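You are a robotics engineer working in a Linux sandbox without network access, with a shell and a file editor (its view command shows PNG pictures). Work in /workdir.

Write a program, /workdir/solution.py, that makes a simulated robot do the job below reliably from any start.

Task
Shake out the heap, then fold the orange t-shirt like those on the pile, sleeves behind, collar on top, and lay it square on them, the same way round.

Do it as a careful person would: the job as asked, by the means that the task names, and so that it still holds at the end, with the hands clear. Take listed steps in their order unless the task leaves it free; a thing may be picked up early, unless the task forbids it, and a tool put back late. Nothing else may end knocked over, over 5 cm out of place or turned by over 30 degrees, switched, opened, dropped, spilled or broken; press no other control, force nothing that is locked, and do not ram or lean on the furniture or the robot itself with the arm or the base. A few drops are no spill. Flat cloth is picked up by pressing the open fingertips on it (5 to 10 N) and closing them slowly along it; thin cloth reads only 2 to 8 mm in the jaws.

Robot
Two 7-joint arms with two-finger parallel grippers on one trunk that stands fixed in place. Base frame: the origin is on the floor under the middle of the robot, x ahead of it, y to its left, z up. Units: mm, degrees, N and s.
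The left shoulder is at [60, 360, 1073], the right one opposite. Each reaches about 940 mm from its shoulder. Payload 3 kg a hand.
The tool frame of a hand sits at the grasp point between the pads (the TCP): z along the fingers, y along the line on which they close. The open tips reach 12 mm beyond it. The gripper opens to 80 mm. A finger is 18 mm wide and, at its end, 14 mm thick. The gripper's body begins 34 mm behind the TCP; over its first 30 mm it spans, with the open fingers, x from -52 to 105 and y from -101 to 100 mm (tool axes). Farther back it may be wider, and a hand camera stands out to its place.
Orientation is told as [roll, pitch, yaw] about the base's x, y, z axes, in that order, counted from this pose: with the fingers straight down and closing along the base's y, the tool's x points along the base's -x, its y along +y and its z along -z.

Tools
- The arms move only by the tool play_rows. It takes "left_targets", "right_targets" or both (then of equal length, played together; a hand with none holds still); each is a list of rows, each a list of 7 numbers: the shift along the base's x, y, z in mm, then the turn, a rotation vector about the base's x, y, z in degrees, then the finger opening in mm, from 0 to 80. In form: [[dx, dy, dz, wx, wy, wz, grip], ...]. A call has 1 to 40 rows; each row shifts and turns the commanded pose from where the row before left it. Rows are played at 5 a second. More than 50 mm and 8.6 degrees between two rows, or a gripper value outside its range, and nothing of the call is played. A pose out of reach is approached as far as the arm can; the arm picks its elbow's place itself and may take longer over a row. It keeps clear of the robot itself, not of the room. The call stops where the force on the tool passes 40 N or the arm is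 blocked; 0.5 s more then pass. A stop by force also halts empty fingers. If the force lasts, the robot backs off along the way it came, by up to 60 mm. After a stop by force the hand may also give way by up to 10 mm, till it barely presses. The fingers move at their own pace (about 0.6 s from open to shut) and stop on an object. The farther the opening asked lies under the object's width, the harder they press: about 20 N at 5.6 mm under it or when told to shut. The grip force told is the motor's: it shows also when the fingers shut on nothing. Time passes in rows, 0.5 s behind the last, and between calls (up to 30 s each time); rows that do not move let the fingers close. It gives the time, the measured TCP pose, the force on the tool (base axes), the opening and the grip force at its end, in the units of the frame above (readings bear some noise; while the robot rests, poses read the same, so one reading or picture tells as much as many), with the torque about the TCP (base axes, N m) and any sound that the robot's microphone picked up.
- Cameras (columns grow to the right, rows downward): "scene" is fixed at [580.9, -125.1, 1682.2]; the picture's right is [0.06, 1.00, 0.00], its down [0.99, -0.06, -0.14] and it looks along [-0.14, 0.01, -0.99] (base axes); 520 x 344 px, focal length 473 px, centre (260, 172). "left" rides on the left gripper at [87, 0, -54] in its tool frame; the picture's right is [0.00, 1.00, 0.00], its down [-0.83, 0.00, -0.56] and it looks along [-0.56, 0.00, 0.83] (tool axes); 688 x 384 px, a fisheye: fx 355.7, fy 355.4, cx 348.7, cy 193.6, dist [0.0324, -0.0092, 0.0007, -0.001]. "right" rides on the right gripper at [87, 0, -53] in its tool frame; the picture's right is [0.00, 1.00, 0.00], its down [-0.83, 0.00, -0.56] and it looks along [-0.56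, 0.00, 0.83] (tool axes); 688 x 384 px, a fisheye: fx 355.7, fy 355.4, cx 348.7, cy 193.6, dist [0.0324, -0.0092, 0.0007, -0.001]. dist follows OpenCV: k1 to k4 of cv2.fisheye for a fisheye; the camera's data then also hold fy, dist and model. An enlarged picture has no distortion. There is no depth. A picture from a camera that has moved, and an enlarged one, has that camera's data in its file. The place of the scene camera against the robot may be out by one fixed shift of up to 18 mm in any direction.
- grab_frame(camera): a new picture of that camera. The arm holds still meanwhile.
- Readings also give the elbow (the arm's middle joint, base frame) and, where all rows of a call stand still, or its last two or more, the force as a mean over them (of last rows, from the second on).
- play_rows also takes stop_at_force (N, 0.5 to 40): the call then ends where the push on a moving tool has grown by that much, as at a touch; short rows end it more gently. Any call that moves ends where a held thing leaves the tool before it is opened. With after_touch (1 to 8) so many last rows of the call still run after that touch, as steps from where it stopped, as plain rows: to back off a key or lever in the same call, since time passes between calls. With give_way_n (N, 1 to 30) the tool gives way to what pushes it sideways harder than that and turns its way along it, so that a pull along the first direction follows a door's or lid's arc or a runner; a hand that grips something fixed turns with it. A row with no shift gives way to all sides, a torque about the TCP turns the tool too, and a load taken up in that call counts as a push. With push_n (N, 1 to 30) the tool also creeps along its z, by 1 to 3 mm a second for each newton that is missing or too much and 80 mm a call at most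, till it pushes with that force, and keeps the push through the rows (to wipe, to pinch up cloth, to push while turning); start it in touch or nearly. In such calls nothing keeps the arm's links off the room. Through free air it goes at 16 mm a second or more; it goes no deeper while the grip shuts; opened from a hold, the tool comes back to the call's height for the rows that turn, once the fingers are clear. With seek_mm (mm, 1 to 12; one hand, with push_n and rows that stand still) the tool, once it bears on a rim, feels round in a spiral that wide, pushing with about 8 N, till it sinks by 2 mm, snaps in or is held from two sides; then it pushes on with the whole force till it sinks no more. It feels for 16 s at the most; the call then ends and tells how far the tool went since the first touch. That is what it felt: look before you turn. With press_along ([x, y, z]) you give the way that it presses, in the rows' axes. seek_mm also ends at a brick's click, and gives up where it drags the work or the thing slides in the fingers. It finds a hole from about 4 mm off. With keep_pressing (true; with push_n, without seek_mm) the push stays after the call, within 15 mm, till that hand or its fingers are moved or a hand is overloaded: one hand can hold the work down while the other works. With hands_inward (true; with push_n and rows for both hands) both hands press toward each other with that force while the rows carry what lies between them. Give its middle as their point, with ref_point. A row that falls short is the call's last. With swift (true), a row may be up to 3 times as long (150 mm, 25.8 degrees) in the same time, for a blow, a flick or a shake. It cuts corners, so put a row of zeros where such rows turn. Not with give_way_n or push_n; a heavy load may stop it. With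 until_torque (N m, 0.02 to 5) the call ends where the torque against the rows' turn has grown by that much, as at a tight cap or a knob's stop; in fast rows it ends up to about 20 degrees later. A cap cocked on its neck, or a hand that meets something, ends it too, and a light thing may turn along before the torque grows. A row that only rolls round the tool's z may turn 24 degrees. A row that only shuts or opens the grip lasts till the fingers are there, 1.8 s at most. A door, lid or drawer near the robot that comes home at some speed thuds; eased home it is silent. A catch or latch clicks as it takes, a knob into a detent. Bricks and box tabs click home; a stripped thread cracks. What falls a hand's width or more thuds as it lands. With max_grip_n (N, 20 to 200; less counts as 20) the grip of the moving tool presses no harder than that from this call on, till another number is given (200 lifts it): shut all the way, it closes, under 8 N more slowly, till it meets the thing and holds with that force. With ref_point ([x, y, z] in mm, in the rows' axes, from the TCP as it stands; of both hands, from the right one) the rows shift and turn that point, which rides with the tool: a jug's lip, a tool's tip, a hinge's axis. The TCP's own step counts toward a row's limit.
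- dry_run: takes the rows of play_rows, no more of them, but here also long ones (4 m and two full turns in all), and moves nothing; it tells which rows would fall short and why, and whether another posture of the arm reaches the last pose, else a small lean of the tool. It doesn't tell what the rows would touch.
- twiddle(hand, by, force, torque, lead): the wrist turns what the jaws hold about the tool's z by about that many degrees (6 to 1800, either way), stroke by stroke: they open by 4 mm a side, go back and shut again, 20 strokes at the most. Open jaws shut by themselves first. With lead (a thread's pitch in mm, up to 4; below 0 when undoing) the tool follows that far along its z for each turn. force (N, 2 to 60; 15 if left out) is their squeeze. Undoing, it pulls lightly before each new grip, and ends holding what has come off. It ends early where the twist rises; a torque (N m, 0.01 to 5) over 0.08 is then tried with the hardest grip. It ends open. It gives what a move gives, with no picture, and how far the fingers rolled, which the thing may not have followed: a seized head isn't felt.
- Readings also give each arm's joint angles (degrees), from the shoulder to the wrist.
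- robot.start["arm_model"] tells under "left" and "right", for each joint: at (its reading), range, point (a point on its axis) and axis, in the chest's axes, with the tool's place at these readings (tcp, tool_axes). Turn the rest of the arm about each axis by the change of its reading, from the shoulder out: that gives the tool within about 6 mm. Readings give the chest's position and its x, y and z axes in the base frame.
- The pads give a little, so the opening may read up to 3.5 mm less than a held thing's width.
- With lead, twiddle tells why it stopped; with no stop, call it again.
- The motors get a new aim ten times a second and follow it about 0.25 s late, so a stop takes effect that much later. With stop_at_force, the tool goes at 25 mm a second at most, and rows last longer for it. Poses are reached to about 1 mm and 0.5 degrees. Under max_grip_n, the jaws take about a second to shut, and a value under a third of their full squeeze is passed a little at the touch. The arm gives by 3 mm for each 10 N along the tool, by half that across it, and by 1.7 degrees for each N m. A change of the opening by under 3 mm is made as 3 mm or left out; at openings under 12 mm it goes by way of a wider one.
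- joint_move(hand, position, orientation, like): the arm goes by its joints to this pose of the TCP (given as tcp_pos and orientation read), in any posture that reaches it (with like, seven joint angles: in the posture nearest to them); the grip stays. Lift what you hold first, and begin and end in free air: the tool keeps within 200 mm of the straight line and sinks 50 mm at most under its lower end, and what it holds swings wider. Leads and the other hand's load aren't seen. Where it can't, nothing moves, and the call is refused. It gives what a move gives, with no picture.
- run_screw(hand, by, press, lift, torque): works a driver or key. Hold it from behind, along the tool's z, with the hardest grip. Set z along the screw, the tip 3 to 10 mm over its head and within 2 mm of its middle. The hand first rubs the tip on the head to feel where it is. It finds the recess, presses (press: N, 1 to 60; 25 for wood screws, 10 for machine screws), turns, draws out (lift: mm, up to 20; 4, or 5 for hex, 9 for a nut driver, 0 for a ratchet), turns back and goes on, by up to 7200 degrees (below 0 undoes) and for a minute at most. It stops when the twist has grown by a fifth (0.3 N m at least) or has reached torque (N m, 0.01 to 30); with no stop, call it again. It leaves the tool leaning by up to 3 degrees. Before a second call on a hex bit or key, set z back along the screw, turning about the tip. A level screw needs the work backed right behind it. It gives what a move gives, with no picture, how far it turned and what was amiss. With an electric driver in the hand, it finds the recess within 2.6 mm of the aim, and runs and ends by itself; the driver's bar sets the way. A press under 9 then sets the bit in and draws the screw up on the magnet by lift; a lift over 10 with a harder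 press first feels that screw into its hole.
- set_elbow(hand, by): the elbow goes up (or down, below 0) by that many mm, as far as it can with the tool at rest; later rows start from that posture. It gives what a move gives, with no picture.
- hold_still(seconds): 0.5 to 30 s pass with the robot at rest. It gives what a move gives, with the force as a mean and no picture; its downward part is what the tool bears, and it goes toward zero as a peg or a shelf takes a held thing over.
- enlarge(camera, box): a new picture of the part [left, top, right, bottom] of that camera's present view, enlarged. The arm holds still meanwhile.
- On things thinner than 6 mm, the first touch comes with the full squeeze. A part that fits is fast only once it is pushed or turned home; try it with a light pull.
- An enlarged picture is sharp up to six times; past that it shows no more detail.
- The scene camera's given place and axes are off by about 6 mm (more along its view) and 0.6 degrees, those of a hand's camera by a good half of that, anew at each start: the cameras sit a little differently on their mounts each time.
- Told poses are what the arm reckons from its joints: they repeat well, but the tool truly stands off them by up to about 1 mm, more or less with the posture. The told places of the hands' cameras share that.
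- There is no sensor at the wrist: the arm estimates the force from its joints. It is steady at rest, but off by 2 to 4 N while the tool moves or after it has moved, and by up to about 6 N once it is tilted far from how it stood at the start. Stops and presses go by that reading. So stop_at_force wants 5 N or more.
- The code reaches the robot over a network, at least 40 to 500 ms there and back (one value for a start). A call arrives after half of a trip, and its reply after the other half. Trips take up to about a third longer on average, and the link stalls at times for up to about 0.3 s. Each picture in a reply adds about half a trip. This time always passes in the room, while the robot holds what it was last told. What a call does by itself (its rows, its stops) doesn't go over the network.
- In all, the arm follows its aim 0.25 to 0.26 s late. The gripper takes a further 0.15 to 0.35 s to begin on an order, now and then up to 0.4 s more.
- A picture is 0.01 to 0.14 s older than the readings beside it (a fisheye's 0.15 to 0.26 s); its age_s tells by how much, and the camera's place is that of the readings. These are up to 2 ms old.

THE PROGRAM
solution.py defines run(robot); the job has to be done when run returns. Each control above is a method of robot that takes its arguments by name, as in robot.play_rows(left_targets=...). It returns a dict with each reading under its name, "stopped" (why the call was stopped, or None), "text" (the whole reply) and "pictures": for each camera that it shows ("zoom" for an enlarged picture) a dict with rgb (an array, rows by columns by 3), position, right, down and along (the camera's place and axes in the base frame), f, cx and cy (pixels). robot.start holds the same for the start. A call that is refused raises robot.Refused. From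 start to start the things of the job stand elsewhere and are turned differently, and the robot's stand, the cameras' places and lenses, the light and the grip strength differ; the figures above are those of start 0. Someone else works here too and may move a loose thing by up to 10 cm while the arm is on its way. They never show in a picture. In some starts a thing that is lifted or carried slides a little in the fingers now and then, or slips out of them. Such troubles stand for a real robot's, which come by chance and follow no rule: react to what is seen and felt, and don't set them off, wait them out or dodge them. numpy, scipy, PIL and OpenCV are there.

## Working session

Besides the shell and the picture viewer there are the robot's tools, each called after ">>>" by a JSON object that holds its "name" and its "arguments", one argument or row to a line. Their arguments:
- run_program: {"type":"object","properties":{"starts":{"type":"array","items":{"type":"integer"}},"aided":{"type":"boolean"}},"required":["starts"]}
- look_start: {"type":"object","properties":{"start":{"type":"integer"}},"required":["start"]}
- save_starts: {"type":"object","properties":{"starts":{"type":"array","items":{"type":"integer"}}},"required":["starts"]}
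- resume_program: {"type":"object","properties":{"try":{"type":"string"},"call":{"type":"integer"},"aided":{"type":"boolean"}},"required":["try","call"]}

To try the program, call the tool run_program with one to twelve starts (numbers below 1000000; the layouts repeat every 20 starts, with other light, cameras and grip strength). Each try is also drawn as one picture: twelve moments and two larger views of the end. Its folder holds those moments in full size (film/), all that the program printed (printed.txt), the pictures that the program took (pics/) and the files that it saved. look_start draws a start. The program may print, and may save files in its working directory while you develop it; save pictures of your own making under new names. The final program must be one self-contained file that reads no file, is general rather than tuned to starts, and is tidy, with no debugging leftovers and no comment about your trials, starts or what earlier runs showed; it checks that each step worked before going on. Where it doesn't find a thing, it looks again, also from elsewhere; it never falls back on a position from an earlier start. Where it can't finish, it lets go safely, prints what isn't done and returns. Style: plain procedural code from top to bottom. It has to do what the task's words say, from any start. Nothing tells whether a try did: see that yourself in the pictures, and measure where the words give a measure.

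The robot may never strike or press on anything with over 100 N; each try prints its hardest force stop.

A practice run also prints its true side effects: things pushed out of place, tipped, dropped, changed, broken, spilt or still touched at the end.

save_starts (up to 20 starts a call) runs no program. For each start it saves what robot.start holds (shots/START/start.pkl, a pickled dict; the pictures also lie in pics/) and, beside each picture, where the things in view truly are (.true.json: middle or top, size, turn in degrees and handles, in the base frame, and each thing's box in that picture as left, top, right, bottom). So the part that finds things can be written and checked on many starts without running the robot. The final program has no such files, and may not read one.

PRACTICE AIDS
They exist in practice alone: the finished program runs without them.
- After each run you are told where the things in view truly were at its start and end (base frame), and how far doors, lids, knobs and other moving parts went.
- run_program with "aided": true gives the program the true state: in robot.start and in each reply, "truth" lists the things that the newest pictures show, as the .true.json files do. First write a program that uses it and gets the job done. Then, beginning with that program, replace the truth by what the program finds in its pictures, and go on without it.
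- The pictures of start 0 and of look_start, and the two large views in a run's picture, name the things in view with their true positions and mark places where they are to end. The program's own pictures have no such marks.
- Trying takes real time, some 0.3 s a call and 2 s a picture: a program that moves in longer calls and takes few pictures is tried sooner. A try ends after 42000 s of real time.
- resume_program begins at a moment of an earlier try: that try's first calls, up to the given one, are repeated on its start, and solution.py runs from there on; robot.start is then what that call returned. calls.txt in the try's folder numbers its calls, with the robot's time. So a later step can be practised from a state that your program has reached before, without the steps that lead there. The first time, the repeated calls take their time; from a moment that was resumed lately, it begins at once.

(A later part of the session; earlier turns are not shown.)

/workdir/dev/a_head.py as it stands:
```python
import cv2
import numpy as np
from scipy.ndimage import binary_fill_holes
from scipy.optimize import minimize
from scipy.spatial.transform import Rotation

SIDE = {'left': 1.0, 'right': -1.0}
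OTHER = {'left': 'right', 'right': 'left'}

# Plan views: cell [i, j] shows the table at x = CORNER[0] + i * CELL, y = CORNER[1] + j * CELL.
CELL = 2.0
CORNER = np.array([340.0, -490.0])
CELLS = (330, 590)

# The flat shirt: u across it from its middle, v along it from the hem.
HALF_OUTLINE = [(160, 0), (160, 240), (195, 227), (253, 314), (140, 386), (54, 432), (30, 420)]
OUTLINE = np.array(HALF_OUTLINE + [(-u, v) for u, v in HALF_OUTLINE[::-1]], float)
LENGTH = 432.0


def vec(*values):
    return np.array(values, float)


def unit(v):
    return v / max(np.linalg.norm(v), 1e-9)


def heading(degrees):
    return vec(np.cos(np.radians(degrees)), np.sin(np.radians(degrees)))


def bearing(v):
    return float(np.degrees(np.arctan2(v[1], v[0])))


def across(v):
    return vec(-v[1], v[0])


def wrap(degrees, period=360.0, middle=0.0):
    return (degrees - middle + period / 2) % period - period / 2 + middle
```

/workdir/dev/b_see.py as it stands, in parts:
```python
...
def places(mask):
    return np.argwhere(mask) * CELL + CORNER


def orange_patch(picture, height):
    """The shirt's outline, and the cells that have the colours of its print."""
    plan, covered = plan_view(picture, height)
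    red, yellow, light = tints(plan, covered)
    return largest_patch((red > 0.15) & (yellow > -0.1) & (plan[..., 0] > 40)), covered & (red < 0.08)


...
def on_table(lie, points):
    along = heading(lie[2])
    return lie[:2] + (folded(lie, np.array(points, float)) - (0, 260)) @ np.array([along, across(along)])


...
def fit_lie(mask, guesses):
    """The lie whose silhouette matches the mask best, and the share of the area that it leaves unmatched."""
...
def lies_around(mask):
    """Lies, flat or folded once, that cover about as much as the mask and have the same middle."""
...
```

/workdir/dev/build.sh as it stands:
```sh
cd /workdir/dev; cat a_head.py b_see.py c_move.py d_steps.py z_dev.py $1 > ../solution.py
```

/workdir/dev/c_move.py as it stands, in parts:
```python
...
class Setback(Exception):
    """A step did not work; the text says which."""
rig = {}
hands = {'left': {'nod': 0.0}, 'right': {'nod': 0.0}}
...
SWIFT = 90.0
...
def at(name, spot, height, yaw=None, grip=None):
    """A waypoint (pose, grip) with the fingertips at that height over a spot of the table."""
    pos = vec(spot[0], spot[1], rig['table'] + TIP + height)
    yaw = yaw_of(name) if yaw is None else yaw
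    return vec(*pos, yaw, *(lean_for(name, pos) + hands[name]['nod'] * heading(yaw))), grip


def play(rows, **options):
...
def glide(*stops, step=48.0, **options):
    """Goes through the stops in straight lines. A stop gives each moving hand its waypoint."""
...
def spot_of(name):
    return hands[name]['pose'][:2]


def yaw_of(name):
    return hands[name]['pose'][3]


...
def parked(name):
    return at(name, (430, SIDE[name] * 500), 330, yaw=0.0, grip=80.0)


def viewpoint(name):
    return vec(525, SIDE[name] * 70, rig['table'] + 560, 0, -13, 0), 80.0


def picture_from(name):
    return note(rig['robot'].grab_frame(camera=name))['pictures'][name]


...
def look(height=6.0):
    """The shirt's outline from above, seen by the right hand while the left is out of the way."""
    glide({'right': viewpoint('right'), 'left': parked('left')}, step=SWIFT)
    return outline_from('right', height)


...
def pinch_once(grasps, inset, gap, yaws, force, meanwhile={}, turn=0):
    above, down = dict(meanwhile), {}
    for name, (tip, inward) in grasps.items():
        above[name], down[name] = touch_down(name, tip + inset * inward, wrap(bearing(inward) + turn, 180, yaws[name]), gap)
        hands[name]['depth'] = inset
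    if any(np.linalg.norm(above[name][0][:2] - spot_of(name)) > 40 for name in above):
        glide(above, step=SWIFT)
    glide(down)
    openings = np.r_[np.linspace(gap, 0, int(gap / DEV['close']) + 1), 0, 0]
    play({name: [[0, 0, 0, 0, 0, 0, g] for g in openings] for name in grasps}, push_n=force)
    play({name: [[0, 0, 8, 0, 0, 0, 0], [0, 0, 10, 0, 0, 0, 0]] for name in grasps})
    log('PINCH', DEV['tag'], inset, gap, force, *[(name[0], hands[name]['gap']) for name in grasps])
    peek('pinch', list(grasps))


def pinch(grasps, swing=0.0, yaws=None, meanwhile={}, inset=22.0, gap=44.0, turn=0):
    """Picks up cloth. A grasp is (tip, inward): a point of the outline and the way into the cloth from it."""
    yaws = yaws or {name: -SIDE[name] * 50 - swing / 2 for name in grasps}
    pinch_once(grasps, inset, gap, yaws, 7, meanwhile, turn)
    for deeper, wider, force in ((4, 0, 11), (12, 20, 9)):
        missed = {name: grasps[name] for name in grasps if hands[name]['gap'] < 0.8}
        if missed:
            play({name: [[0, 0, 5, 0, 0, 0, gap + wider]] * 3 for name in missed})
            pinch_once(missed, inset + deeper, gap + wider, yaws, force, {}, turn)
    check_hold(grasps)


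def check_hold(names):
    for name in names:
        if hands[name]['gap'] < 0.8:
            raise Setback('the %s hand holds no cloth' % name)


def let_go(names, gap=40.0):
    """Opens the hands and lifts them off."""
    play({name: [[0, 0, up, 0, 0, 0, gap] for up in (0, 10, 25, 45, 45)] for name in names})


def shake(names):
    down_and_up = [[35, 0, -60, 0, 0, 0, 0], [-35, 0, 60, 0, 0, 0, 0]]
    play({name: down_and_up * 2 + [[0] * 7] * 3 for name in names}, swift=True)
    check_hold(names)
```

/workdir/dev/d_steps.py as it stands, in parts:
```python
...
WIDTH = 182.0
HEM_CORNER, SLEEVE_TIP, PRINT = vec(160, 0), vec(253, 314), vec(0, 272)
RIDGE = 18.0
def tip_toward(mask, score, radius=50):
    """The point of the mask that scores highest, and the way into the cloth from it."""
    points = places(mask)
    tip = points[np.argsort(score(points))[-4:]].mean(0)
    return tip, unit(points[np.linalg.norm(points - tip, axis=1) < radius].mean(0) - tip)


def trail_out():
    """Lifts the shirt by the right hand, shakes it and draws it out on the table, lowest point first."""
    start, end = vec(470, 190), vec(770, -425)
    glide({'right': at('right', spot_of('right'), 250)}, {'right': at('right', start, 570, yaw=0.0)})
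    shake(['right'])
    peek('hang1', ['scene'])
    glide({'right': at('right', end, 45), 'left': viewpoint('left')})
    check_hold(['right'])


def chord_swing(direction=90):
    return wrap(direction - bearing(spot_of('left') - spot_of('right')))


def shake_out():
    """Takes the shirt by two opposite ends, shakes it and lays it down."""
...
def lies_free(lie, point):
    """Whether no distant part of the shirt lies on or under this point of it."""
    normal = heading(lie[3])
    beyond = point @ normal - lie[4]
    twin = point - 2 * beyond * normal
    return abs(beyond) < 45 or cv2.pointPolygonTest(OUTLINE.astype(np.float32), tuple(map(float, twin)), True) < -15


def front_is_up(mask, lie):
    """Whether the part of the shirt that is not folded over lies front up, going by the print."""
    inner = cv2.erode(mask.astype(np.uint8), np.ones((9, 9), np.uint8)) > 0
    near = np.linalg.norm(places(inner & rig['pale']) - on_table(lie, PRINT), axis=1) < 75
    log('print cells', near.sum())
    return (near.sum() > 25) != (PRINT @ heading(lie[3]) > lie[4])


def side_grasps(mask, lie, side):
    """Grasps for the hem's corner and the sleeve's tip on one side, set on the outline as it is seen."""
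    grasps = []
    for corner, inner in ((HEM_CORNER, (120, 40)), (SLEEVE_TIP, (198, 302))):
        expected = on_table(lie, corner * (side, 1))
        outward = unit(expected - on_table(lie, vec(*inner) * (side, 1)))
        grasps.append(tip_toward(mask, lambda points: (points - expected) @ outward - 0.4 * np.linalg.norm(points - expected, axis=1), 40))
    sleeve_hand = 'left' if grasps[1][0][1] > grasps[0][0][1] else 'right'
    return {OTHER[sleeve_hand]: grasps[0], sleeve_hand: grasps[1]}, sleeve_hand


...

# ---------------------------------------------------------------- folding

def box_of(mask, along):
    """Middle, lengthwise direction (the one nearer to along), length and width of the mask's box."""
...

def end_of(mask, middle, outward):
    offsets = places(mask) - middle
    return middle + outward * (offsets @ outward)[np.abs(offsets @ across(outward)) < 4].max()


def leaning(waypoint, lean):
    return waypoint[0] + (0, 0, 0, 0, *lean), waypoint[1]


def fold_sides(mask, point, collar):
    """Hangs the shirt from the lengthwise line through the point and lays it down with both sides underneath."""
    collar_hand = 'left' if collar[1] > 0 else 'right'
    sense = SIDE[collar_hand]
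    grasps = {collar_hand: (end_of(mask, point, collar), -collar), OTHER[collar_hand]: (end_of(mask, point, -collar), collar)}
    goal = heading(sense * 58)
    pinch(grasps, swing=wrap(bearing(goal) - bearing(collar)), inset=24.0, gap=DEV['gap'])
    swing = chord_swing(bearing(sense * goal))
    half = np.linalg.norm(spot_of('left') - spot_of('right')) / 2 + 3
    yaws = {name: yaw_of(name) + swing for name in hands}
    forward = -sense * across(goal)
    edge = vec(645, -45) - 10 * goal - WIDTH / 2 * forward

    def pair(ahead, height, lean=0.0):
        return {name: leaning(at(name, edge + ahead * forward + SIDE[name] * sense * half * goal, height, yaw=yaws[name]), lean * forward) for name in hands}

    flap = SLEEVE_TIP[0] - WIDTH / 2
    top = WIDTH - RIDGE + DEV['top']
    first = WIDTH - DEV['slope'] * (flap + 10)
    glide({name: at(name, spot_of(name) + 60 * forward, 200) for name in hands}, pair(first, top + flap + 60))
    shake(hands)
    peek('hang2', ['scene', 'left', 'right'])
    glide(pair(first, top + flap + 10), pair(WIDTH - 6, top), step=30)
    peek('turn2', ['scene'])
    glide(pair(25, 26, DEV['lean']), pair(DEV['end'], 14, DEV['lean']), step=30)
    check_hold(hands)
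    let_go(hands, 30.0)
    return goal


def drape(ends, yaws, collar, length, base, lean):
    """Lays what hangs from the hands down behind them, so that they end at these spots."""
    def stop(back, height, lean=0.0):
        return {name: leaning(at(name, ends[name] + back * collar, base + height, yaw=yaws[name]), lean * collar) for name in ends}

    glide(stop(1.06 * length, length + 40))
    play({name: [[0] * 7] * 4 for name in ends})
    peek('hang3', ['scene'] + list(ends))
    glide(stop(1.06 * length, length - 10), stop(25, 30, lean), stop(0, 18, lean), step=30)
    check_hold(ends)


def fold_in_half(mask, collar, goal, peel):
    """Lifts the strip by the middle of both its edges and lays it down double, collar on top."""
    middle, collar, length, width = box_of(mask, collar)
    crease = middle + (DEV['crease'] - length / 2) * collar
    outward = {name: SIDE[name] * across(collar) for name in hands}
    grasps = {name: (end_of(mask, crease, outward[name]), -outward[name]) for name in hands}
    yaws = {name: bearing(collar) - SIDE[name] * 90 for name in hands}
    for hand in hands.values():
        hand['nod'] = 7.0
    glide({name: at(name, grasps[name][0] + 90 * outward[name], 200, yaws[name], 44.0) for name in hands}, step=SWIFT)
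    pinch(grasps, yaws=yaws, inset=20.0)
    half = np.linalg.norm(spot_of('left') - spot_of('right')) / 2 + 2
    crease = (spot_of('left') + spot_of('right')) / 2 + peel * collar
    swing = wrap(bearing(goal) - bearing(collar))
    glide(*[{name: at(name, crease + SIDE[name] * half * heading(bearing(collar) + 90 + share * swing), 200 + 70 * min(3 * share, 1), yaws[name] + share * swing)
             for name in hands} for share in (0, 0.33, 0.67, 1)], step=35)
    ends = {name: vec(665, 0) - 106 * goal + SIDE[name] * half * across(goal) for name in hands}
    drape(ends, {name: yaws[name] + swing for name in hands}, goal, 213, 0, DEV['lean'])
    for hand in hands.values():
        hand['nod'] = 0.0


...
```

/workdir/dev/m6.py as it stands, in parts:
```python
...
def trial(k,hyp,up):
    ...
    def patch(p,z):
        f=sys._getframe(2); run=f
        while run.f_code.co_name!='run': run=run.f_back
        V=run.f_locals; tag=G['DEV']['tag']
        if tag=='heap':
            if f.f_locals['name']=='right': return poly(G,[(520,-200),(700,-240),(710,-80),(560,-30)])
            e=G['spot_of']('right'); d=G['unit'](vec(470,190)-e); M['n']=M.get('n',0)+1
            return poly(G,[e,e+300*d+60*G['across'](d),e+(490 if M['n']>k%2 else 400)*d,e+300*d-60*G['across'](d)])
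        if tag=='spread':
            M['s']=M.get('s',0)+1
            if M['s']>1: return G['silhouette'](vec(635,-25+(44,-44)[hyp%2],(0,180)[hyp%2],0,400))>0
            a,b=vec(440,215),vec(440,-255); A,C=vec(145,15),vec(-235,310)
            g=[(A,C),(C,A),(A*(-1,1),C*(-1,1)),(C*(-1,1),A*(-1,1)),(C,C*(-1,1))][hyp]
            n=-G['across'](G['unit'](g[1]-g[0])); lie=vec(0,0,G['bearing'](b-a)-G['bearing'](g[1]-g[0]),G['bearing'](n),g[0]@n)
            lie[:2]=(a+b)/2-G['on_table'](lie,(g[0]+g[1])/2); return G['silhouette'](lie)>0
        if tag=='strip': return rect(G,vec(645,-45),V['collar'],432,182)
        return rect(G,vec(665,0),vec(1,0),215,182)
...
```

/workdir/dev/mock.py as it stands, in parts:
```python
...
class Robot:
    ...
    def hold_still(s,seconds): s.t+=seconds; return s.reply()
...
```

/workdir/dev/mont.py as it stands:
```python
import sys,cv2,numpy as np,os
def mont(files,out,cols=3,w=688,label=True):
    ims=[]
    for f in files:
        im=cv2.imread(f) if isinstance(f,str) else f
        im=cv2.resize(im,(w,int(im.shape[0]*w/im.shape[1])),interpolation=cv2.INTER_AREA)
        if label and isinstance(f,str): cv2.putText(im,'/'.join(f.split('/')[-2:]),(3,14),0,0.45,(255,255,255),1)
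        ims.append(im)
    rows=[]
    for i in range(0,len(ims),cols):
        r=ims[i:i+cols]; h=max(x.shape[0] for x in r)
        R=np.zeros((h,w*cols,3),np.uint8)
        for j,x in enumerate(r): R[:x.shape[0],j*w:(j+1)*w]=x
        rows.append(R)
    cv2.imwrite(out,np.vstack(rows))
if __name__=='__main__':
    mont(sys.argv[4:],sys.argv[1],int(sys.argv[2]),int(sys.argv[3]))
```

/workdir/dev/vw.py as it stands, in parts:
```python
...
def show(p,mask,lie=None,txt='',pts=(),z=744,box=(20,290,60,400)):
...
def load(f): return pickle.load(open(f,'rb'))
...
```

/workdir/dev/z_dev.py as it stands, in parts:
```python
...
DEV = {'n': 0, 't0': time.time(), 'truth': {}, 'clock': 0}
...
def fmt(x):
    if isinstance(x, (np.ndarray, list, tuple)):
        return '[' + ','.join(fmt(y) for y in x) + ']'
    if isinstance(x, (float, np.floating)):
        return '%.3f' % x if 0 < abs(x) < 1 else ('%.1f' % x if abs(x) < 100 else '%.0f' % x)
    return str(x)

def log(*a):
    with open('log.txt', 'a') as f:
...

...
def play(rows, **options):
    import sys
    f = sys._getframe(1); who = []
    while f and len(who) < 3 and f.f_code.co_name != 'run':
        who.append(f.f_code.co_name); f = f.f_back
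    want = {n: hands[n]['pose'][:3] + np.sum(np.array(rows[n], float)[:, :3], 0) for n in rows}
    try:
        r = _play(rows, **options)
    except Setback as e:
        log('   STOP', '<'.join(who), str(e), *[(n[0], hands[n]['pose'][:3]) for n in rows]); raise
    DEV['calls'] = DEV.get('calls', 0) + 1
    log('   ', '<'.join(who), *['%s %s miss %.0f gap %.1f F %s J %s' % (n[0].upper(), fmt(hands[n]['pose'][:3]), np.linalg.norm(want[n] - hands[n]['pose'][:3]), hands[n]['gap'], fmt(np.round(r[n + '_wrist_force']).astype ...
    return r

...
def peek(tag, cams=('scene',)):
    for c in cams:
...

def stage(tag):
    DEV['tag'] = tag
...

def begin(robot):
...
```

View /tmp/m.png

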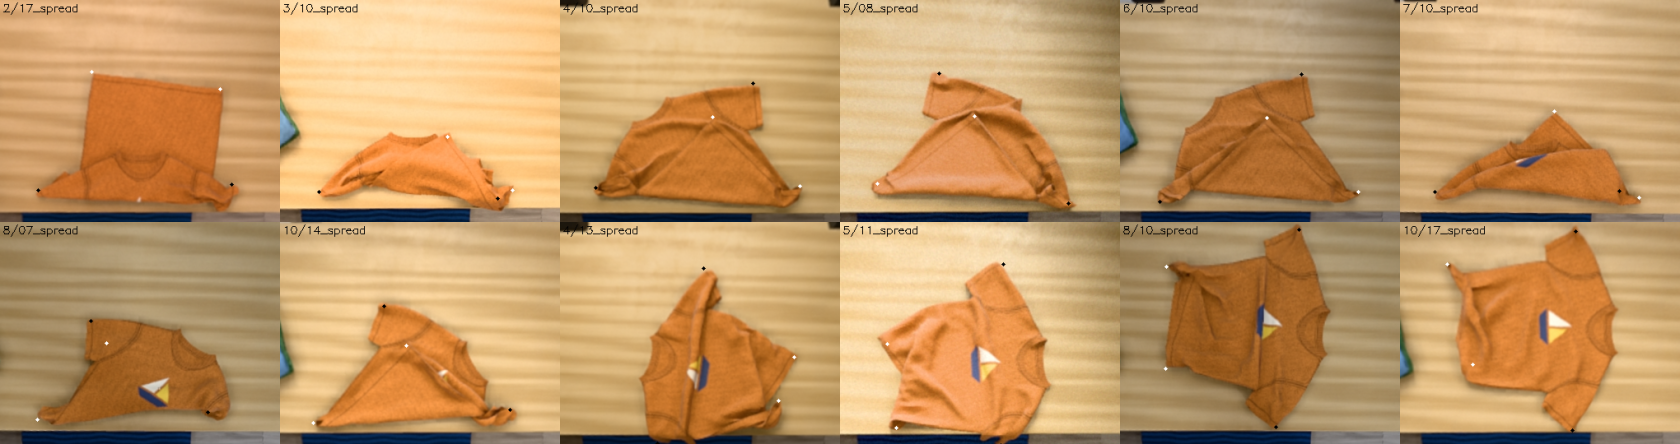

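```bash
cd /workdir/dev; cat >> b_see.py <<'E'


def match_part(mask, lie, side, window):
    """Shifts and turns a flat lie till its outline within the window (u from, u to, v from, v to) follows the mask's.

    Gives that lie and how far the two outlines lie apart on average."""
    u, v = np.meshgrid(np.arange(window[0], window[1], CELL) * side, np.arange(window[2], window[3], CELL))
    points = np.c_[u.ravel(), v.ravel()]
    shape = np.zeros(u.shape, np.uint8)
    cv2.fillPoly(shape, [np.int32((OUTLINE - window[::2]) / CELL * 16)], 255, shift=4)
    border = np.count_nonzero(cv2.Canny(shape, 50, 100))
    pivot, seen = points.mean(0), mask.astype(np.float32)

    def moved(change):
        turned = vec(0, 0, lie[2] + change[2], 0, 400)
        return vec(*(on_table(flat, pivot) + change[:2] - on_table(turned, pivot)), *turned[2:])

    def apart(change):
        cells = ((on_table(moved(change), points) - CORNER) / CELL).astype(np.float32).reshape(*u.shape, 2)
        return np.abs(cv2.remap(seen, cells[..., 1], cells[..., 0], cv2.INTER_LINEAR) - shape / 255).sum() * CELL / border

    flat = vec(*lie[:3], 0, 400)
    simplex = np.vstack([np.zeros(3), np.diag([12, 12, 5])])
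    best = minimize(apart, np.zeros(3), method='Nelder-Mead', options={'initial_simplex': simplex, 'xatol': 0.3, 'fatol': 0.02})
    return moved(best.x), best.fun
E
cat > p4.py <<'E'
from vw import *
import time
ims=[]
for k in range(12):
    for f in sorted(glob.glob(f'/workdir/runs/011_start{k}/*spread.pkl'))[1:]:
        p,T=load(f); mask,pale=orange_patch(p,744); C=np.array(T['small']['own_corners'])
        key=tuple(np.round(C[:,:2].ravel()/8)); 
        if ims and np.abs(C-last).max()<12: continue
        last=C
        lie,mis=fit_lie(mask,lies_around(mask))
        if mis>0.2: continue
        im=show(p,None,None,f.split('start')[1][:-11]); out=[]
        for s in (1,-1):
            whole,d=match_part(mask,lie,s,(-70,290,-40,470))
            top,d1=match_part(mask,whole,s,(-70,170,350,470)); hem,d2=match_part(mask,whole,s,(50,200,-40,130))
            a,b=on_table(top,vec(91*s,412)),on_table(hem,vec(91*s,0))
            corner=on_table(hem,vec(160*s,0)); err=np.linalg.norm(C[:2,:2]-corner,axis=1).min(); nerr=np.linalg.norm(on_table(top,vec(0,418))-T['small']['neck'][:2])
            out.append('%4.1f %4.1f %4.1f L%.0f t%3.0f %3.0f | e %2.0f %2.0f'%(d,d1,d2,np.linalg.norm(a-b),wrap(top[2]-whole[2]),wrap(hem[2]-whole[2]),nerr,err))
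        ims.append(1)
        print('%-6s'%f.split('start')[1][:-11],' || '.join(out))
E
time python3 p4.py
```

```text
0/13    5.5  1.8  0.8 L406 t  3  -4 | e  7  3 || 11.1  3.5  5.1 L413 t-20  17 | e 127 68
0/16    6.8  1.8  2.0 L396 t  2  -0 | e  9  5 ||  9.2  2.0  6.4 L403 t -4  15 | e  8 29
0/19    6.7  1.8  3.2 L393 t  1   0 | e  9  7 ||  7.1  2.1  5.4 L404 t -4  13 | e  7 27
1/13    8.0  2.0  2.2 L393 t  2  -7 | e 18 22 || 13.2  3.5  7.8 L391 t-22  14 | e 125 50
1/16    5.3  2.1  2.1 L396 t  3  -6 | e 16 21 || 10.6  3.7  3.2 L412 t-28   4 | e 136 65
2/20   22.9  6.1  0.7 L341 t  7  -3 | e 97  6 || 23.7  7.1  4.6 L343 t  6  27 | e 133 58
3/16   34.4 11.5 12.7 L400 t 19   4 | e 86 99 || 28.8  2.1 12.5 L333 t  1   7 | e  3 63
3/19    8.2  1.7  1.2 L390 t  5  -5 | e  5  3 ||  9.6  2.0  3.5 L376 t -0   2 | e  5 13
3/22   12.2  3.7  2.2 L365 t -2  -3 | e  4  5 || 12.0  2.0  4.3 L382 t-10  10 | e  5 46
5/11   16.6  1.7  4.3 L350 t -4 -15 | e  9 14 || 16.1  2.1  0.7 L362 t -9  21 | e  8 28
6/13   18.6  1.8  1.7 L346 t  9 -16 | e 13 10 || 19.4  3.5  5.9 L372 t-12  22 | e 135 20
6/21   13.5  7.0  2.4 L366 t  1  -0 | e 16  2 ||  9.8  1.6  1.1 L389 t-14   3 | e  8 16
7/16   33.5  2.9 20.4 L289 t  7  11 | e 13 247 || 29.6  2.1 13.1 L358 t  1   2 | e 16 20
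7/19   22.3  1.5  5.8 L348 t -5 -25 | e  5 51 || 19.6  2.1  5.1 L343 t -7  17 | e  9 62
8/10   11.9  1.6  3.5 L374 t 11   1 | e  6 14 || 12.9  2.4  3.4 L366 t -6  -3 | e  2 23
9/15   17.8  1.6  2.3 L352 t  7   6 | e  3 15 || 21.0  2.1  5.5 L350 t-10   5 | e  4 60
9/18    8.6  3.7  1.5 L401 t 17  -4 | e 16 12 || 13.1  5.3  2.9 L404 t -4  10 | e 119 29
9/21   20.8  2.1  0.6 L338 t  1  -5 | e  6  2 || 20.2  3.6  1.6 L369 t -1  20 | e 132 14
9/24   30.2  4.8  0.9 L273 t-10  -4 | e  5 18 || 28.6  7.3  3.4 L316 t  5  31 | e 111 15
10/17  13.5  1.9  4.9 L360 t  5   2 | e  4 61 || 13.3  2.2  4.9 L364 t -3   7 | e  3 32
11/10  20.4  2.0  7.0 L351 t -5 -25 | e  8 34 || 17.1  2.2  3.0 L354 t -7  16 | e  9 23
11/13  17.6  3.3  1.0 L354 t  9  -0 | e  4  7 || 18.4  4.1  3.9 L374 t-18   1 | e 121 12
11/16  17.1  7.1  1.9 L350 t  4  -3 | e 47  6 || 15.0  1.7  1.3 L377 t-20   5 | e  9 29
11/19  21.0  3.4  3.3 L348 t  5  -5 | e 53 20 || 20.5  2.3  3.8 L368 t-13   8 | e 82 18
11/22  17.5  1.5  3.8 L363 t 11   0 | e  8  8 || 17.1  4.3  1.7 L377 t -9   9 | e 127 26
real	0m31.314s
user	0m30.935s
sys	0m0.613s
```

```bash
cd /workdir/dev; python3 - <<'E'
s=open('c_move.py').read()
s=s.replace("""    glide({'right': viewpoint('right'), 'left': parked('left')}, step=SWIFT)
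""","""    glide({'right': viewpoint('right'), 'left': parked('left')}, step=SWIFT)
    rig['robot'].hold_still(seconds=0.5)
""")
s=s.replace("""    play({name: [[0, 0, 0, 0, 0, 0, g] for g in openings] for name in grasps}, push_n=force)
""","""    try:
        play({name: [[0, 0, 0, 0, 0, 0, g] for g in openings] for name in grasps}, push_n=force)
    except Setback:
        play({name: [[0] * 7] * 2 for name in grasps})
""")
s=s.replace("""    yaws = yaws or {name: -SIDE""","""    if len(grasps) == 2 and not yaws and np.linalg.norm(grasps['left'][0] - grasps['right'][0]) < 280:
        raise Setback('there is no room for both hands')
    yaws = yaws or {name: -SIDE""")
s=s.replace("""        glide(above, step=SWIFT)""","""        glide(above, step=48 if hands['left']['nod'] else SWIFT)""")
open('c_move.py','w').write(s)

s=open('z_dev.py').read()
s=s.replace("    DEV['calls']","    if max(np.linalg.norm(want[n] - hands[n]['pose'][:3]) for n in rows) > 30: log('TEXT', r['text'][:420].replace('\\n', ' '))\n    DEV['calls']")
open('z_dev.py','w').write(s)

s=open('d_steps.py').read()
s=s.replace("HEM_CORNER, SLEEVE_TIP, PRINT = vec(160, 0), vec(253, 314), vec(0, 272)","HEM_CORNER, SHOULDER, SLEEVE_TIP, PRINT = vec(160, 0), vec(128, 392), vec(253, 314), vec(0, 272)")
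s=s.replace("near.sum() > 25","near.sum() > 6")
a=s.index("def side_grasps"); b=s.index("# ---------------------------------------------------------------- folding")
s=s[:a]+'''def end_of(mask, middle, outward, within=400):
    offsets = places(mask) - middle
    ahead = (offsets @ outward)[np.abs(offsets @ across(outward)) < 4]
    return middle + outward * ahead[ahead < within].max(initial=0)


def side_grasps(mask, lie, side):
    """Grasps for the hem's corner and the shoulder on one side, set on the outline as it is seen."""
    expected = on_table(lie, HEM_CORNER * (side, 1))
    outward = unit(expected - on_table(lie, vec(120 * side, 40)))
    hem = tip_toward(mask, lambda points: (points - expected) @ outward - 0.4 * np.linalg.norm(points - expected, axis=1), 40)
    expected = on_table(lie, SHOULDER * (side, 1))
    outward = unit(expected - on_table(lie, SHOULDER * (side, 1) - (0, 20)))
    edge = end_of(mask, expected - 60 * outward, outward, 100)
    shoulder = edge if np.linalg.norm(edge - expected) < 35 or (edge - expected) @ outward < 0 else expected, -outward
    shoulder_hand = 'left' if shoulder[0][1] > hem[0][1] else 'right'
    return {OTHER[shoulder_hand]: hem, shoulder_hand: shoulder}, shoulder_hand


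def lay_flat(mask, lie, side):
    """Hangs the shirt from one side, shakes it and lays it down front up."""
    grasps, shoulder_hand = side_grasps(mask, lie, side)
    way = side * SIDE[shoulder_hand] * (1 if front_is_up(mask, lie) else -1)
    pinch(grasps, swing=wrap(90 - bearing(grasps['left'][0] - grasps['right'][0])), inset=23.0)
    span = np.linalg.norm(spot_of('left') - spot_of('right'))
    swing, drop, half = chord_swing(), SHOULDER[0] + SLEEVE_TIP[0] - RIDGE, np.clip(span + DEV['taut'], 345, 390) / 2
    log('way', way, 'sense', SIDE[shoulder_hand], 'swing', swing, 'span', span)
    yaws = {name: yaw_of(name) + swing for name in hands}
    middle = (spot_of('left') + spot_of('right')) / 2

    def pair(x, height):
        return {name: at(name, (x, SIDE[name] * half - 35), height, yaw=yaws[name]) for name in hands}

    first, last = (375, 845) if way > 0 else (890, 440)
    glide({name: at(name, middle + SIDE[name] * span / 2 * heading(90 - swing / 2), 220, yaw=yaws[name] - swing / 2) for name in hands},
          pair(630 - way * 130, drop + 70))
    shake(hands)
    glide(pair(first, drop + 40), pair(last - way * 60, 45), pair(last, 14))
    check_hold(hands)
    let_go(hands)


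def fold_line(mask, lie, side):
    """Where one side's fold meets the shoulder and the hem, and how unsure that is: under 1 if that side lies flat."""
    whole, apart = match_part(mask, lie, side, (-70, 290, -40, 470))
    top, top_apart = match_part(mask, whole, side, (-70, 170, 350, 470))
    hem, hem_apart = match_part(mask, whole, side, (50, 200, -40, 130))
    ends = on_table(top, vec(DEV['line'] * side, 412)), on_table(hem, vec(DEV['line'] * side, 0))
    doubts = [apart / 11, top_apart / 2.8, hem_apart / 3.3, (412 - np.linalg.norm(ends[0] - ends[1])) / 38, abs(top[2] - hem[2]) / 15]
    log('line', side, np.round(doubts, 2))
    return ends, max(doubts)


'''+s[b:]
a=s.index("def end_of(mask, middle, outward):"); b=s.index("def leaning")
s=s[:a]+s[b:]
a=s.index("def fold_sides"); b=s.index("def drape")
s=s[:a]+'''def fold_sides(ends, side):
    """Hangs the shirt from the line between the ends and lays it down with both sides underneath."""
    collar = unit(ends[0] - ends[1])
    collar_hand = 'left' if collar[1] > 0 else 'right'
    sense = SIDE[collar_hand]
    goal = heading(sense * 60)
    pinch({collar_hand: (ends[0], -collar), OTHER[collar_hand]: (ends[1], collar)}, swing=wrap(bearing(goal) - bearing(collar)), inset=24.0)
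    swing = chord_swing(bearing(sense * goal))
    half = max(np.linalg.norm(spot_of('left') - spot_of('right')) + 6, 412 - sum(hand['depth'] for hand in hands.values())) / 2
    yaws = {name: yaw_of(name) + swing for name in hands}
    forward = side * across(goal)
    edge = vec(635 - 15 * forward[0], -45) - 10 * goal - WIDTH / 2 * forward

    def pair(ahead, height, lean=0.0):
        return {name: leaning(at(name, edge + ahead * forward + SIDE[name] * sense * half * goal, height, yaw=yaws[name]), lean * forward) for name in hands}

    flap = SLEEVE_TIP[0] - WIDTH / 2
    top = WIDTH - RIDGE + 10
    first = DEV['back'] - DEV['slope'] * (flap + 10)
    glide({name: at(name, spot_of(name) + 60 * side * across(collar), 200) for name in hands}, pair(first, top + flap + 60))
    shake(hands)
    glide(pair(first, top + flap + 10), pair(DEV['back'], top), step=36)
    peek('turn2', ['scene'])
    glide(pair(175, top), pair(25, 26, DEV['lean']), pair(0, 14, DEV['lean']), step=36)
    check_hold(hands)
    let_go(hands, 30.0)
    return goal


'''+s[b:]
s=s.replace("def fold_in_half(mask, collar, goal, peel):","def fold_in_half(mask, collar, place, goal, peel):")
s=s.replace("vec(665, 0) - 106 * goal","place - 100 * goal").replace("goal, 213, 0, DEV['lean'])","goal, 213, 0, 0)")
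s=s.replace("    peek('hang3', ['scene'] + list(ends))\n","    peek('hang3', ['left'])\n").replace("    peek('hang1', ['scene'])\n","")
s=s.replace("""outward[name], 200, yaws[name], 44.0) for name in hands}, step=SWIFT)""","""outward[name], 200, yaws[name], 44.0) for name in hands})""")
open('d_steps.py','w').write(s)
E
cat > e7.py <<'E'

def view_pile():
    glide({'left': (vec(640, 420, 1150, 0, -34, 0), 80.0), 'right': parked('right')}, step=SWIFT)
    rig['robot'].hold_still(seconds=0.5)
    picture_from('left')
    P = DEV['truth']['folde_top']
    log('pile', P['centre'], P['yaw'] + 90)
    return vec(*P['centre'][:2]), heading(P['yaw'] + 90)

TOW, SKEW = 190.0, 148.0

def tow_path(pile, way, radius):
    """(point, direction) along which the trailing point is to go."""
    last = bearing(way) + SKEW
    end = pile + 118 * heading(last) - TOW * heading(last)
    centre = end - 25 * heading(last) + radius * heading(last + 90)
    start = vec(720, pile[1] - 410)
    first = bearing(centre - start) - np.degrees(np.arcsin(radius / np.linalg.norm(centre - start)))
    arc = [(centre + radius * heading(a - 90), a) for a in np.linspace(first, last, int(abs(last - first) / 9) + 2)]
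    return [(start + t * (arc[0][0] - start), first) for t in np.linspace(0, 1, 8)[:-1]] + arc + [(end, last)]

def tow(path, pile, way, lift):
    let_go(['right'], 30.0)
    glide({'right': at('right', spot_of('right') + 130 * heading(path[0][1] - SKEW - 90), 220)}, {'right': (vec(560, 20, 1180, 80, 0, 5), 80.0)})
    rig['robot'].hold_still(seconds=0.5)
    stage('tow'); picture_from('right')
    stops = []
    for k, (g, a) in enumerate(path):
        h = g + TOW * heading(a)
        off = np.abs((h - pile) @ np.array([way, across(way)]).T) - (115, 100)
        near = 1 - np.clip((np.linalg.norm(np.maximum(off, 0)) - 30) / 90, 0, 1) if k < 7 else 1
        stops.append({'left': at('left', h, 18 + lift + 44 * near - (lift if k == len(path) - 1 else 0), yaw_of('left') + a - path[0][1])})
    mid = (7 + len(stops)) // 2
    for part in (stops[:8], stops[8:mid + 1], stops[mid + 1:]):
        if part:
            glide(*part, step=30)
            picture_from('right')
    check_hold(['left'])
    let_go(['left'], 30.0)

def run(robot):
    begin(robot)
    v = DEV['v']
    slope, back = ((1.0, 215), (1.5, 245), (1.2, 235), (1.5, 270))[v % 4]
    DEV.update(close=8.7, slope=slope, back=back, lean=(0, 14)[v // 4 % 2], line=(86, 91)[v // 2 % 2], crease=207, peel=(0, 0, 120)[v % 3], taut=(10, 20)[v // 3 % 2])
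    radius, lift = (40, 90)[v // 6 % 2], (10, 30)[v // 2 % 2]
    log('variant', v, radius, lift, *[k + '=' + str(DEV[k]) for k in ('slope', 'back', 'lean', 'line', 'peel', 'taut')])
    try:
        stage('pile')
        pile, way = view_pile()
        fresh, lays = True, 0
        while True:
            if DEV['clock'] > (140 if fresh else 195): raise Setback('out of time')
            try:
                if fresh:
                    stage('heap')
                    shake_out()
                    lays = 0
                stage('spread')
                mask = look()
                lie, misfit = fit_lie(mask, lies_around(mask))
                sides = [s for s in (1, -1) if lies_free(lie, vec(145 * s, 15)) and lies_free(lie, vec(128 * s, 368))]
                log('lie', lie, misfit, sides)
                if lays and misfit < 0.24 and front_is_up(mask, lie):
                    (ends, doubt), side = min([(fold_line(mask, lie, s), s) for s in (1, -1)], key=lambda found: found[0][1])
                    if doubt < (1 if DEV['clock'] < 150 else 1.5):
                        break
                ends = {s: (on_table(lie, HEM_CORNER * (s, 1)), on_table(lie, SHOULDER * (s, 1))) for s in sides}
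                sides = [s for s in sides if np.linalg.norm(ends[s][0] - ends[s][1]) > 285]
                fresh = misfit > 0.24 or not sides
                if fresh:
                    continue
                if lays and len(sides) == 2:
                    side = min(sides, key=lambda s: fold_line(mask, lie, s)[1])
                else:
                    side = max(sides, key=lambda s: abs((ends[s][0] - ends[s][1])[1]) + np.linalg.norm(ends[s][0] - ends[s][1]))
                stage('side')
                lay_flat(mask, lie, side)
                lays += 1
            except Setback as e:
                log('SETBACK', str(e))
                let_go(hands)
                fresh = DEV['tag'] == 'heap' or 'room' in str(e)
        stage('sides')
        collar = fold_sides(ends, side)
        stage('strip')
        mask = look(12)
        middle, collar, length, width = box_of(mask, collar)
        log('strip', middle, bearing(collar), length, width, 'fill', mask.sum() * 4 / length / width)
        stage('half')
        path = tow_path(pile, way, radius)
        goal = heading(path[0][1] - SKEW)
        fold_in_half(mask, collar, path[0][0] + (TOW - 118) * heading(path[0][1]), goal, DEV['peel'])
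        tow(path, pile, way, lift)
        stage('placed')
        view_pile()
        t = DEV['truth']['small']
        log('result', *[str(k) + '=' + fmt(t[k]) for k in t if k in ('centre', 'corners', 'top_z')])
        glide({'left': (vec(450, 250, 1000, 35, 8, 6), 80.0)}, step=SWIFT)
        picture_from('left')
        print('done', v)
    except Exception as e:
        log('END', traceback.format_exc()[-600:])
        print('gave up', v, DEV.get('tag'), str(e)[:80])
        try:
            let_go(hands); stage('end'); look()
        except Exception as e:
            log('END2', str(e))
E
sed -e "s/G\['silhouette'\](vec(635,-25+(44,-44)\[hyp%2\],(0,180)\[hyp%2\],0,400))/G['silhouette'](vec(635,-25+(44,-44)[hyp%2],(0,180)[hyp%2],(0,180)[k\/\/2%2],128))/" -e "s/'way '/'way  '/" m6.py > m7.py
sh build.sh e7.py; python3 m7.py
```

```text
== layout 0 hyp 0 up 0
  !! t=118 let_go<tow miss 0 near 17 low 789  [601.  94. 893.]
done 0
   clock 139.70000000000005
== layout 1 hyp 1 up 0
done 1
   clock 156.29999999999998
== layout 2 hyp 2 up 0
done 2
   clock 138.30000000000007
== layout 3 hyp 3 up 1
  !! t=136 drape<fold_in_half miss 0 near 2 low 785  [756. 241. 768.] [625. 184. 768.]
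  !! t=137 let_go<tow miss 0 near -8 low 785  [625. 184. 893.]
  !! t=140 tow miss 0 near -4 low 934  [ 560.   20. 1180.]
done 3
   clock 159.7
== layout 4 hyp 4 up 1
done 4
   clock 177.4
== layout 5 hyp 0 up 1
  !! t=141 let_go<tow miss 0 near 4 low 789  [615. 106. 893.]
done 5
   clock 160.7
== layout 8 hyp 1 up 1
done 8
   clock 134.70000000000005
== layout 10 hyp 0 up 0
done 10
   clock 136.50000000000003
```

```bash
cd /workdir/dev; python3 - <<'E'
s=open('e7.py').read()
s=s.replace("start = vec(720, pile[1] - 410)","start = vec(np.clip(centre[0] + radius, 680, 765), pile[1] - 440)")
s=s.replace("""    let_go(['right'], 30.0)
    glide({'right': at('right', spot_of('right') + 130 * heading(path[0][1] - SKEW - 90), 220)},""","""    out = heading(path[0][1] - SKEW - 90)
    play({'right': [[*(out * side), up, 0, 0, 0, 30] for side, up in ((0, 0), (3, 10), (15, 25), (35, 25), (40, 25))]})
    glide({'right': at('right', spot_of('right') + (-40, -140), 220)},""")
s=s.replace("vec(560, 20, 1180, 80, 0, 5)","vec(520, -10, 1180, 70, 0, 5)")
open('e7.py','w').write(s)
E
sh build.sh e7.py; python3 m7.py | grep -v clock
```

```text
== layout 0 hyp 0 up 0
done 0
== layout 1 hyp 1 up 0
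done 1
== layout 2 hyp 2 up 0
done 2
== layout 3 hyp 3 up 1
  !! t=136 drape<fold_in_half miss 0 near 17 low 789  [776. 214. 768.] [654. 141. 768.]
  !! t=138 tow miss 0 near 17 low 789  [574.  94. 853.]
done 3
== layout 4 hyp 4 up 1
done 4
== layout 5 hyp 0 up 1
done 5
== layout 8 hyp 1 up 1
done 8
== layout 10 hyp 0 up 0
done 10
```

>>> {"name": "run_program", "arguments": {
  "starts": [0,1,2,3,4,5,6,7,8,9,10,11],
  "aided": true
}}

```text
start 0: the program ran to its end; ended at 241 s after 104 calls; force stops 0; side effects: none; picture: runs/012_start0/film.png
truly, at the start (base frame, mm): small t-shirt middle [612.0, -149.0, 772.0], its own corners (two of the hem, then the upper outer ends) [[691.0, -145.0, 741.0], [619.0, -154.0, 741.0], [563.0, -51.0, 741.0], [667.0, -226.0, 741.0]], the middle of its top edge [528.0, -127.0, 745.0], 20% lying open; folded t-shirt middle [594.0, 464.0, 771.0], turned -66.0 degrees; folded t-shirt middle [606.0, 460.0, 750.0], turned -69.0 degrees
truly, at the end (base frame, mm): small t-shirt middle [596.0, 511.0, 786.0], its own corners (two of the hem, then the upper outer ends) [[599.0, 614.0, 757.0], [680.0, 534.0, 789.0], [659.0, 549.0, 791.0], [569.0, 613.0, 757.0]], the middle of its top edge [689.0, 581.0, 749.0], 33% lying open; folded t-shirt middle [583.0, 457.0, 771.0], turned -50.0 degrees; folded t-shirt middle [606.0, 459.0, 750.0], turned -68.0 degrees
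done 0

start 1: the program ran to its end; ended at 206 s after 90 calls; force stops 0; side effects: none; picture: runs/012_start1/film.png
truly, at the start (base frame, mm): small t-shirt middle [615.0, -153.0, 775.0], its own corners (two of the hem, then the upper outer ends) [[608.0, -197.0, 741.0], [588.0, -147.0, 742.0], [606.0, -37.0, 741.0], [673.0, -193.0, 741.0]], the middle of its top edge [616.0, -124.0, 797.0], 18% lying open; folded t-shirt middle [597.0, 464.0, 771.0], turned -119.0 degrees; folded t-shirt middle [601.0, 456.0, 750.0], turned -121.0 degrees
truly, at the end (base frame, mm): small t-shirt middle [540.0, -12.0, 746.0], its own corners (two of the hem, then the upper outer ends) [[455.0, -216.0, 753.0], [629.0, -255.0, 752.0], [766.0, 72.0, 747.0], [563.0, 103.0, 750.0]], the middle of its top edge [540.0, 184.0, 742.0], 75% lying open; folded t-shirt middle [597.0, 464.0, 771.0], turned -119.0 degrees; folded t-shirt middle [601.0, 456.0, 750.0], turned -121.0 degrees
gave up 1 sides the left hand holds no cloth

start 2: the program ran to its end; ended at 236 s after 101 calls; force stops 1, the hardest at 52 N; side effects: none; picture: runs/012_start2/film.png
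truly, at the start (base frame, mm): small t-shirt middle [612.0, -149.0, 772.0], its own corners (two of the hem, then the upper outer ends) [[691.0, -145.0, 741.0], [619.0, -154.0, 741.0], [563.0, -51.0, 741.0], [667.0, -226.0, 741.0]], the middle of its top edge [528.0, -127.0, 745.0], 20% lying open
truly, at the end (base frame, mm): small t-shirt middle [712.0, 1.0, 744.0], its own corners (two of the hem, then the upper outer ends) [[557.0, -210.0, 742.0], [859.0, -205.0, 755.0], [771.0, 81.0, 741.0], [481.0, 131.0, 742.0]], the middle of its top edge [738.0, 194.0, 742.0], 88% lying open; folded t-shirt middle [650.0, 445.0, 771.0], turned -92.0 degrees; folded t-shirt middle [660.0, 435.0, 750.0], turned -95.0 degrees
gave up 2 side out of time

start 3: the program ran to its end; ended at 210 s after 95 calls; force stops 0; side effects: none; picture: runs/012_start3/film.png
truly, at the start (base frame, mm): small t-shirt middle [612.0, -149.0, 772.0], its own corners (two of the hem, then the upper outer ends) [[691.0, -145.0, 741.0], [619.0, -154.0, 741.0], [563.0, -51.0, 741.0], [667.0, -226.0, 741.0]], the middle of its top edge [528.0, -127.0, 745.0], 20% lying open
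truly, at the end (base frame, mm): small t-shirt middle [546.0, -42.0, 745.0], its own corners (two of the hem, then the upper outer ends) [[442.0, -247.0, 744.0], [650.0, -262.0, 744.0], [783.0, 53.0, 743.0], [541.0, 56.0, 748.0]], the middle of its top edge [537.0, 150.0, 742.0], 73% lying open; folded t-shirt middle [632.0, 390.0, 771.0], turned -58.0 degrees; folded t-shirt middle [644.0, 386.0, 750.0], turned -60.0 degrees
gave up 3 side out of time

start 4: the program ran to its end; ended at 259 s after 105 calls; force stops 0; side effects: none; picture: runs/012_start4/film.png
truly, at the start (base frame, mm): small t-shirt middle [615.0, -127.0, 775.0], its own corners (two of the hem, then the upper outer ends) [[622.0, -83.0, 741.0], [642.0, -133.0, 742.0], [624.0, -243.0, 741.0], [557.0, -87.0, 741.0]], the middle of its top edge [614.0, -157.0, 796.0], 18% lying open
truly, at the end (base frame, mm): small t-shirt middle [512.0, -44.0, 751.0], its own corners (two of the hem, then the upper outer ends) [[667.0, 91.0, 752.0], [446.0, 192.0, 746.0], [445.0, 46.0, 769.0], [540.0, -97.0, 766.0]], the middle of its top edge [438.0, -184.0, 742.0], 47% lying open; folded t-shirt middle [624.0, 480.0, 771.0], turned -109.0 degrees; folded t-shirt middle [630.0, 471.0, 750.0], turned -111.0 degrees
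gave up 4 spread out of time

start 5: the program ran to its end; ended at 157 s after 66 calls; force stops 0; side effects: none; picture: runs/012_start5/film.png
truly, at the start (base frame, mm): small t-shirt middle [618.0, -131.0, 772.0], its own corners (two of the hem, then the upper outer ends) [[539.0, -136.0, 741.0], [611.0, -127.0, 741.0], [667.0, -229.0, 741.0], [563.0, -54.0, 741.0]], the middle of its top edge [702.0, -153.0, 745.0], 21% lying open
truly, at the end (base frame, mm): small t-shirt middle [721.0, -70.0, 745.0], its own corners (two of the hem, then the upper outer ends) [[870.0, 150.0, 742.0], [592.0, 160.0, 742.0], [494.0, -181.0, 747.0], [773.0, -181.0, 741.0]], the middle of its top edge [726.0, -265.0, 742.0], 84% lying open; folded t-shirt middle [629.0, 476.0, 771.0], turned -108.0 degrees; folded t-shirt middle [636.0, 467.0, 750.0], turned -111.0 degrees
gave up 5 sides a move was stopped: stopped in row 2 (left hand): the held thing left the tool;

start 6: the program ran to its end; ended at 266 s after 129 calls; force stops 0; side effects: none; picture: runs/012_start6/film.png
truly, at the start (base frame, mm): small t-shirt middle [615.0, -127.0, 775.0], its own corners (two of the hem, then the upper outer ends) [[622.0, -83.0, 741.0], [642.0, -133.0, 742.0], [624.0, -243.0, 741.0], [557.0, -87.0, 741.0]], the middle of its top edge [614.0, -157.0, 796.0], 18% lying open; folded t-shirt middle [630.0, 390.0, 771.0], turned -65.0 degrees; folded t-shirt middle [642.0, 386.0, 750.0], turned -67.0 degrees
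truly, at the end (base frame, mm): small t-shirt middle [625.0, 461.0, 782.0], its own corners (two of the hem, then the upper outer ends) [[606.0, 527.0, 745.0], [711.0, 464.0, 753.0], [727.0, 436.0, 741.0], [608.0, 533.0, 755.0]], the middle of its top edge [659.0, 520.0, 742.0], 28% lying open; folded t-shirt middle [578.0, 353.0, 771.0], turned -26.0 degrees; folded t-shirt middle [601.0, 375.0, 750.0], turned -42.0 degrees
done 6

start 7: the program ran to its end; ended at 228 s after 94 calls; force stops 0; side effects: none; picture: runs/012_start7/film.png
truly, at the start (base frame, mm): small t-shirt middle [618.0, -131.0, 772.0], its own corners (two of the hem, then the upper outer ends) [[539.0, -135.0, 741.0], [611.0, -126.0, 741.0], [667.0, -229.0, 741.0], [563.0, -54.0, 741.0]], the middle of its top edge [702.0, -153.0, 745.0], 21% lying open
truly, at the end (base frame, mm): small t-shirt middle [727.0, 12.0, 745.0], its own corners (two of the hem, then the upper outer ends) [[616.0, -196.0, 742.0], [861.0, -223.0, 742.0], [766.0, 99.0, 741.0], [510.0, 130.0, 747.0]], the middle of its top edge [753.0, 206.0, 742.0], 84% lying open; folded t-shirt middle [643.0, 456.0, 771.0], turned -111.0 degrees; folded t-shirt middle [648.0, 448.0, 750.0], turned -113.0 degrees
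gave up 7 side out of time

start 8: the program ran to its end; ended at 170 s after 81 calls; force stops 0; side effects: none; picture: runs/012_start8/film.png
truly, at the start (base frame, mm): small t-shirt middle [615.0, -127.0, 775.0], its own corners (two of the hem, then the upper outer ends) [[622.0, -83.0, 741.0], [642.0, -133.0, 742.0], [624.0, -243.0, 741.0], [557.0, -87.0, 741.0]], the middle of its top edge [614.0, -156.0, 796.0], 18% lying open; folded t-shirt middle [625.0, 437.0, 771.0], turned -63.0 degrees; folded t-shirt middle [637.0, 431.0, 750.0], turned -65.0 degrees
truly, at the end (base frame, mm): small t-shirt middle [736.0, -98.0, 766.0], its own corners (two of the hem, then the upper outer ends) [[800.0, -6.0, 745.0], [600.0, -83.0, 742.0], [690.0, -98.0, 741.0], [788.0, -69.0, 743.0]], the middle of its top edge [763.0, -142.0, 749.0], 23% lying open; folded t-shirt middle [625.0, 437.0, 771.0], turned -63.0 degrees; folded t-shirt middle [637.0, 431.0, 750.0], turned -65.0 degrees
gave up 8 half a move was stopped: stopped in row 2 (left hand): the arm was blocked (arm near

start 9: the program ran to its end; ended at 258 s after 116 calls; force stops 1, the hardest at 42 N; side effects: none; picture: runs/012_start9/film.png
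truly, at the start (base frame, mm): small t-shirt middle [615.0, -153.0, 775.0], its own corners (two of the hem, then the upper outer ends) [[608.0, -197.0, 741.0], [588.0, -147.0, 742.0], [605.0, -38.0, 741.0], [673.0, -193.0, 741.0]], the middle of its top edge [616.0, -124.0, 797.0], 18% lying open; folded t-shirt middle [593.0, 415.0, 771.0], turned -99.0 degrees; folded t-shirt middle [602.0, 400.0, 750.0], turned -101.0 degrees
truly, at the end (base frame, mm): small t-shirt middle [560.0, -3.0, 745.0], its own corners (two of the hem, then the upper outer ends) [[458.0, -228.0, 750.0], [650.0, -225.0, 742.0], [793.0, 103.0, 748.0], [544.0, 109.0, 750.0]], the middle of its top edge [545.0, 190.0, 742.0], 78% lying open; folded t-shirt middle [593.0, 415.0, 771.0], turned -99.0 degrees; folded t-shirt middle [602.0, 400.0, 750.0], turned -101.0 degrees
gave up 9 side out of time

start 10: the program ran to its end; ended at 291 s after 121 calls; force stops 0; side effects: none; picture: runs/012_start10/film.png
truly, at the start (base frame, mm): small t-shirt middle [615.0, -127.0, 775.0], its own corners (two of the hem, then the upper outer ends) [[622.0, -83.0, 741.0], [642.0, -133.0, 742.0], [624.0, -243.0, 741.0], [557.0, -87.0, 741.0]], the middle of its top edge [614.0, -156.0, 796.0], 18% lying open; folded t-shirt middle [621.0, 396.0, 771.0], turned -69.0 degrees; folded t-shirt middle [634.0, 394.0, 750.0], turned -72.0 degrees
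truly, at the end (base frame, mm): small t-shirt middle [653.0, 448.0, 781.0], its own corners (two of the hem, then the upper outer ends) [[616.0, 550.0, 742.0], [745.0, 399.0, 744.0], [768.0, 418.0, 750.0], [657.0, 506.0, 773.0]], the middle of its top edge [725.0, 525.0, 764.0], 32% lying open; folded t-shirt middle [558.0, 379.0, 771.0], turned -38.0 degrees; folded t-shirt middle [593.0, 390.0, 750.0], turned -53.0 degrees
done 10

start 11: the program ran to its end; ended at 152 s after 74 calls; force stops 0; side effects: none; picture: runs/012_start11/film.png
truly, at the start (base frame, mm): small t-shirt middle [618.0, -131.0, 772.0], its own corners (two of the hem, then the upper outer ends) [[539.0, -135.0, 741.0], [611.0, -126.0, 741.0], [667.0, -229.0, 741.0], [563.0, -54.0, 741.0]], the middle of its top edge [702.0, -153.0, 745.0], 21% lying open; folded t-shirt middle [563.0, 382.0, 771.0], turned -92.0 degrees; folded t-shirt middle [574.0, 372.0, 750.0], turned -94.0 degrees
truly, at the end (base frame, mm): small t-shirt middle [529.0, 8.0, 746.0], its own corners (two of the hem, then the upper outer ends) [[700.0, -127.0, 742.0], [447.0, -257.0, 746.0], [644.0, -2.0, 755.0], [610.0, 207.0, 744.0]], the middle of its top edge [465.0, 188.0, 756.0], 61% lying open; folded t-shirt middle [563.0, 382.0, 771.0], turned -92.0 degrees; folded t-shirt middle [574.0, 372.0, 750.0], turned -94.0 degrees
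gave up 11 spread out of time
```

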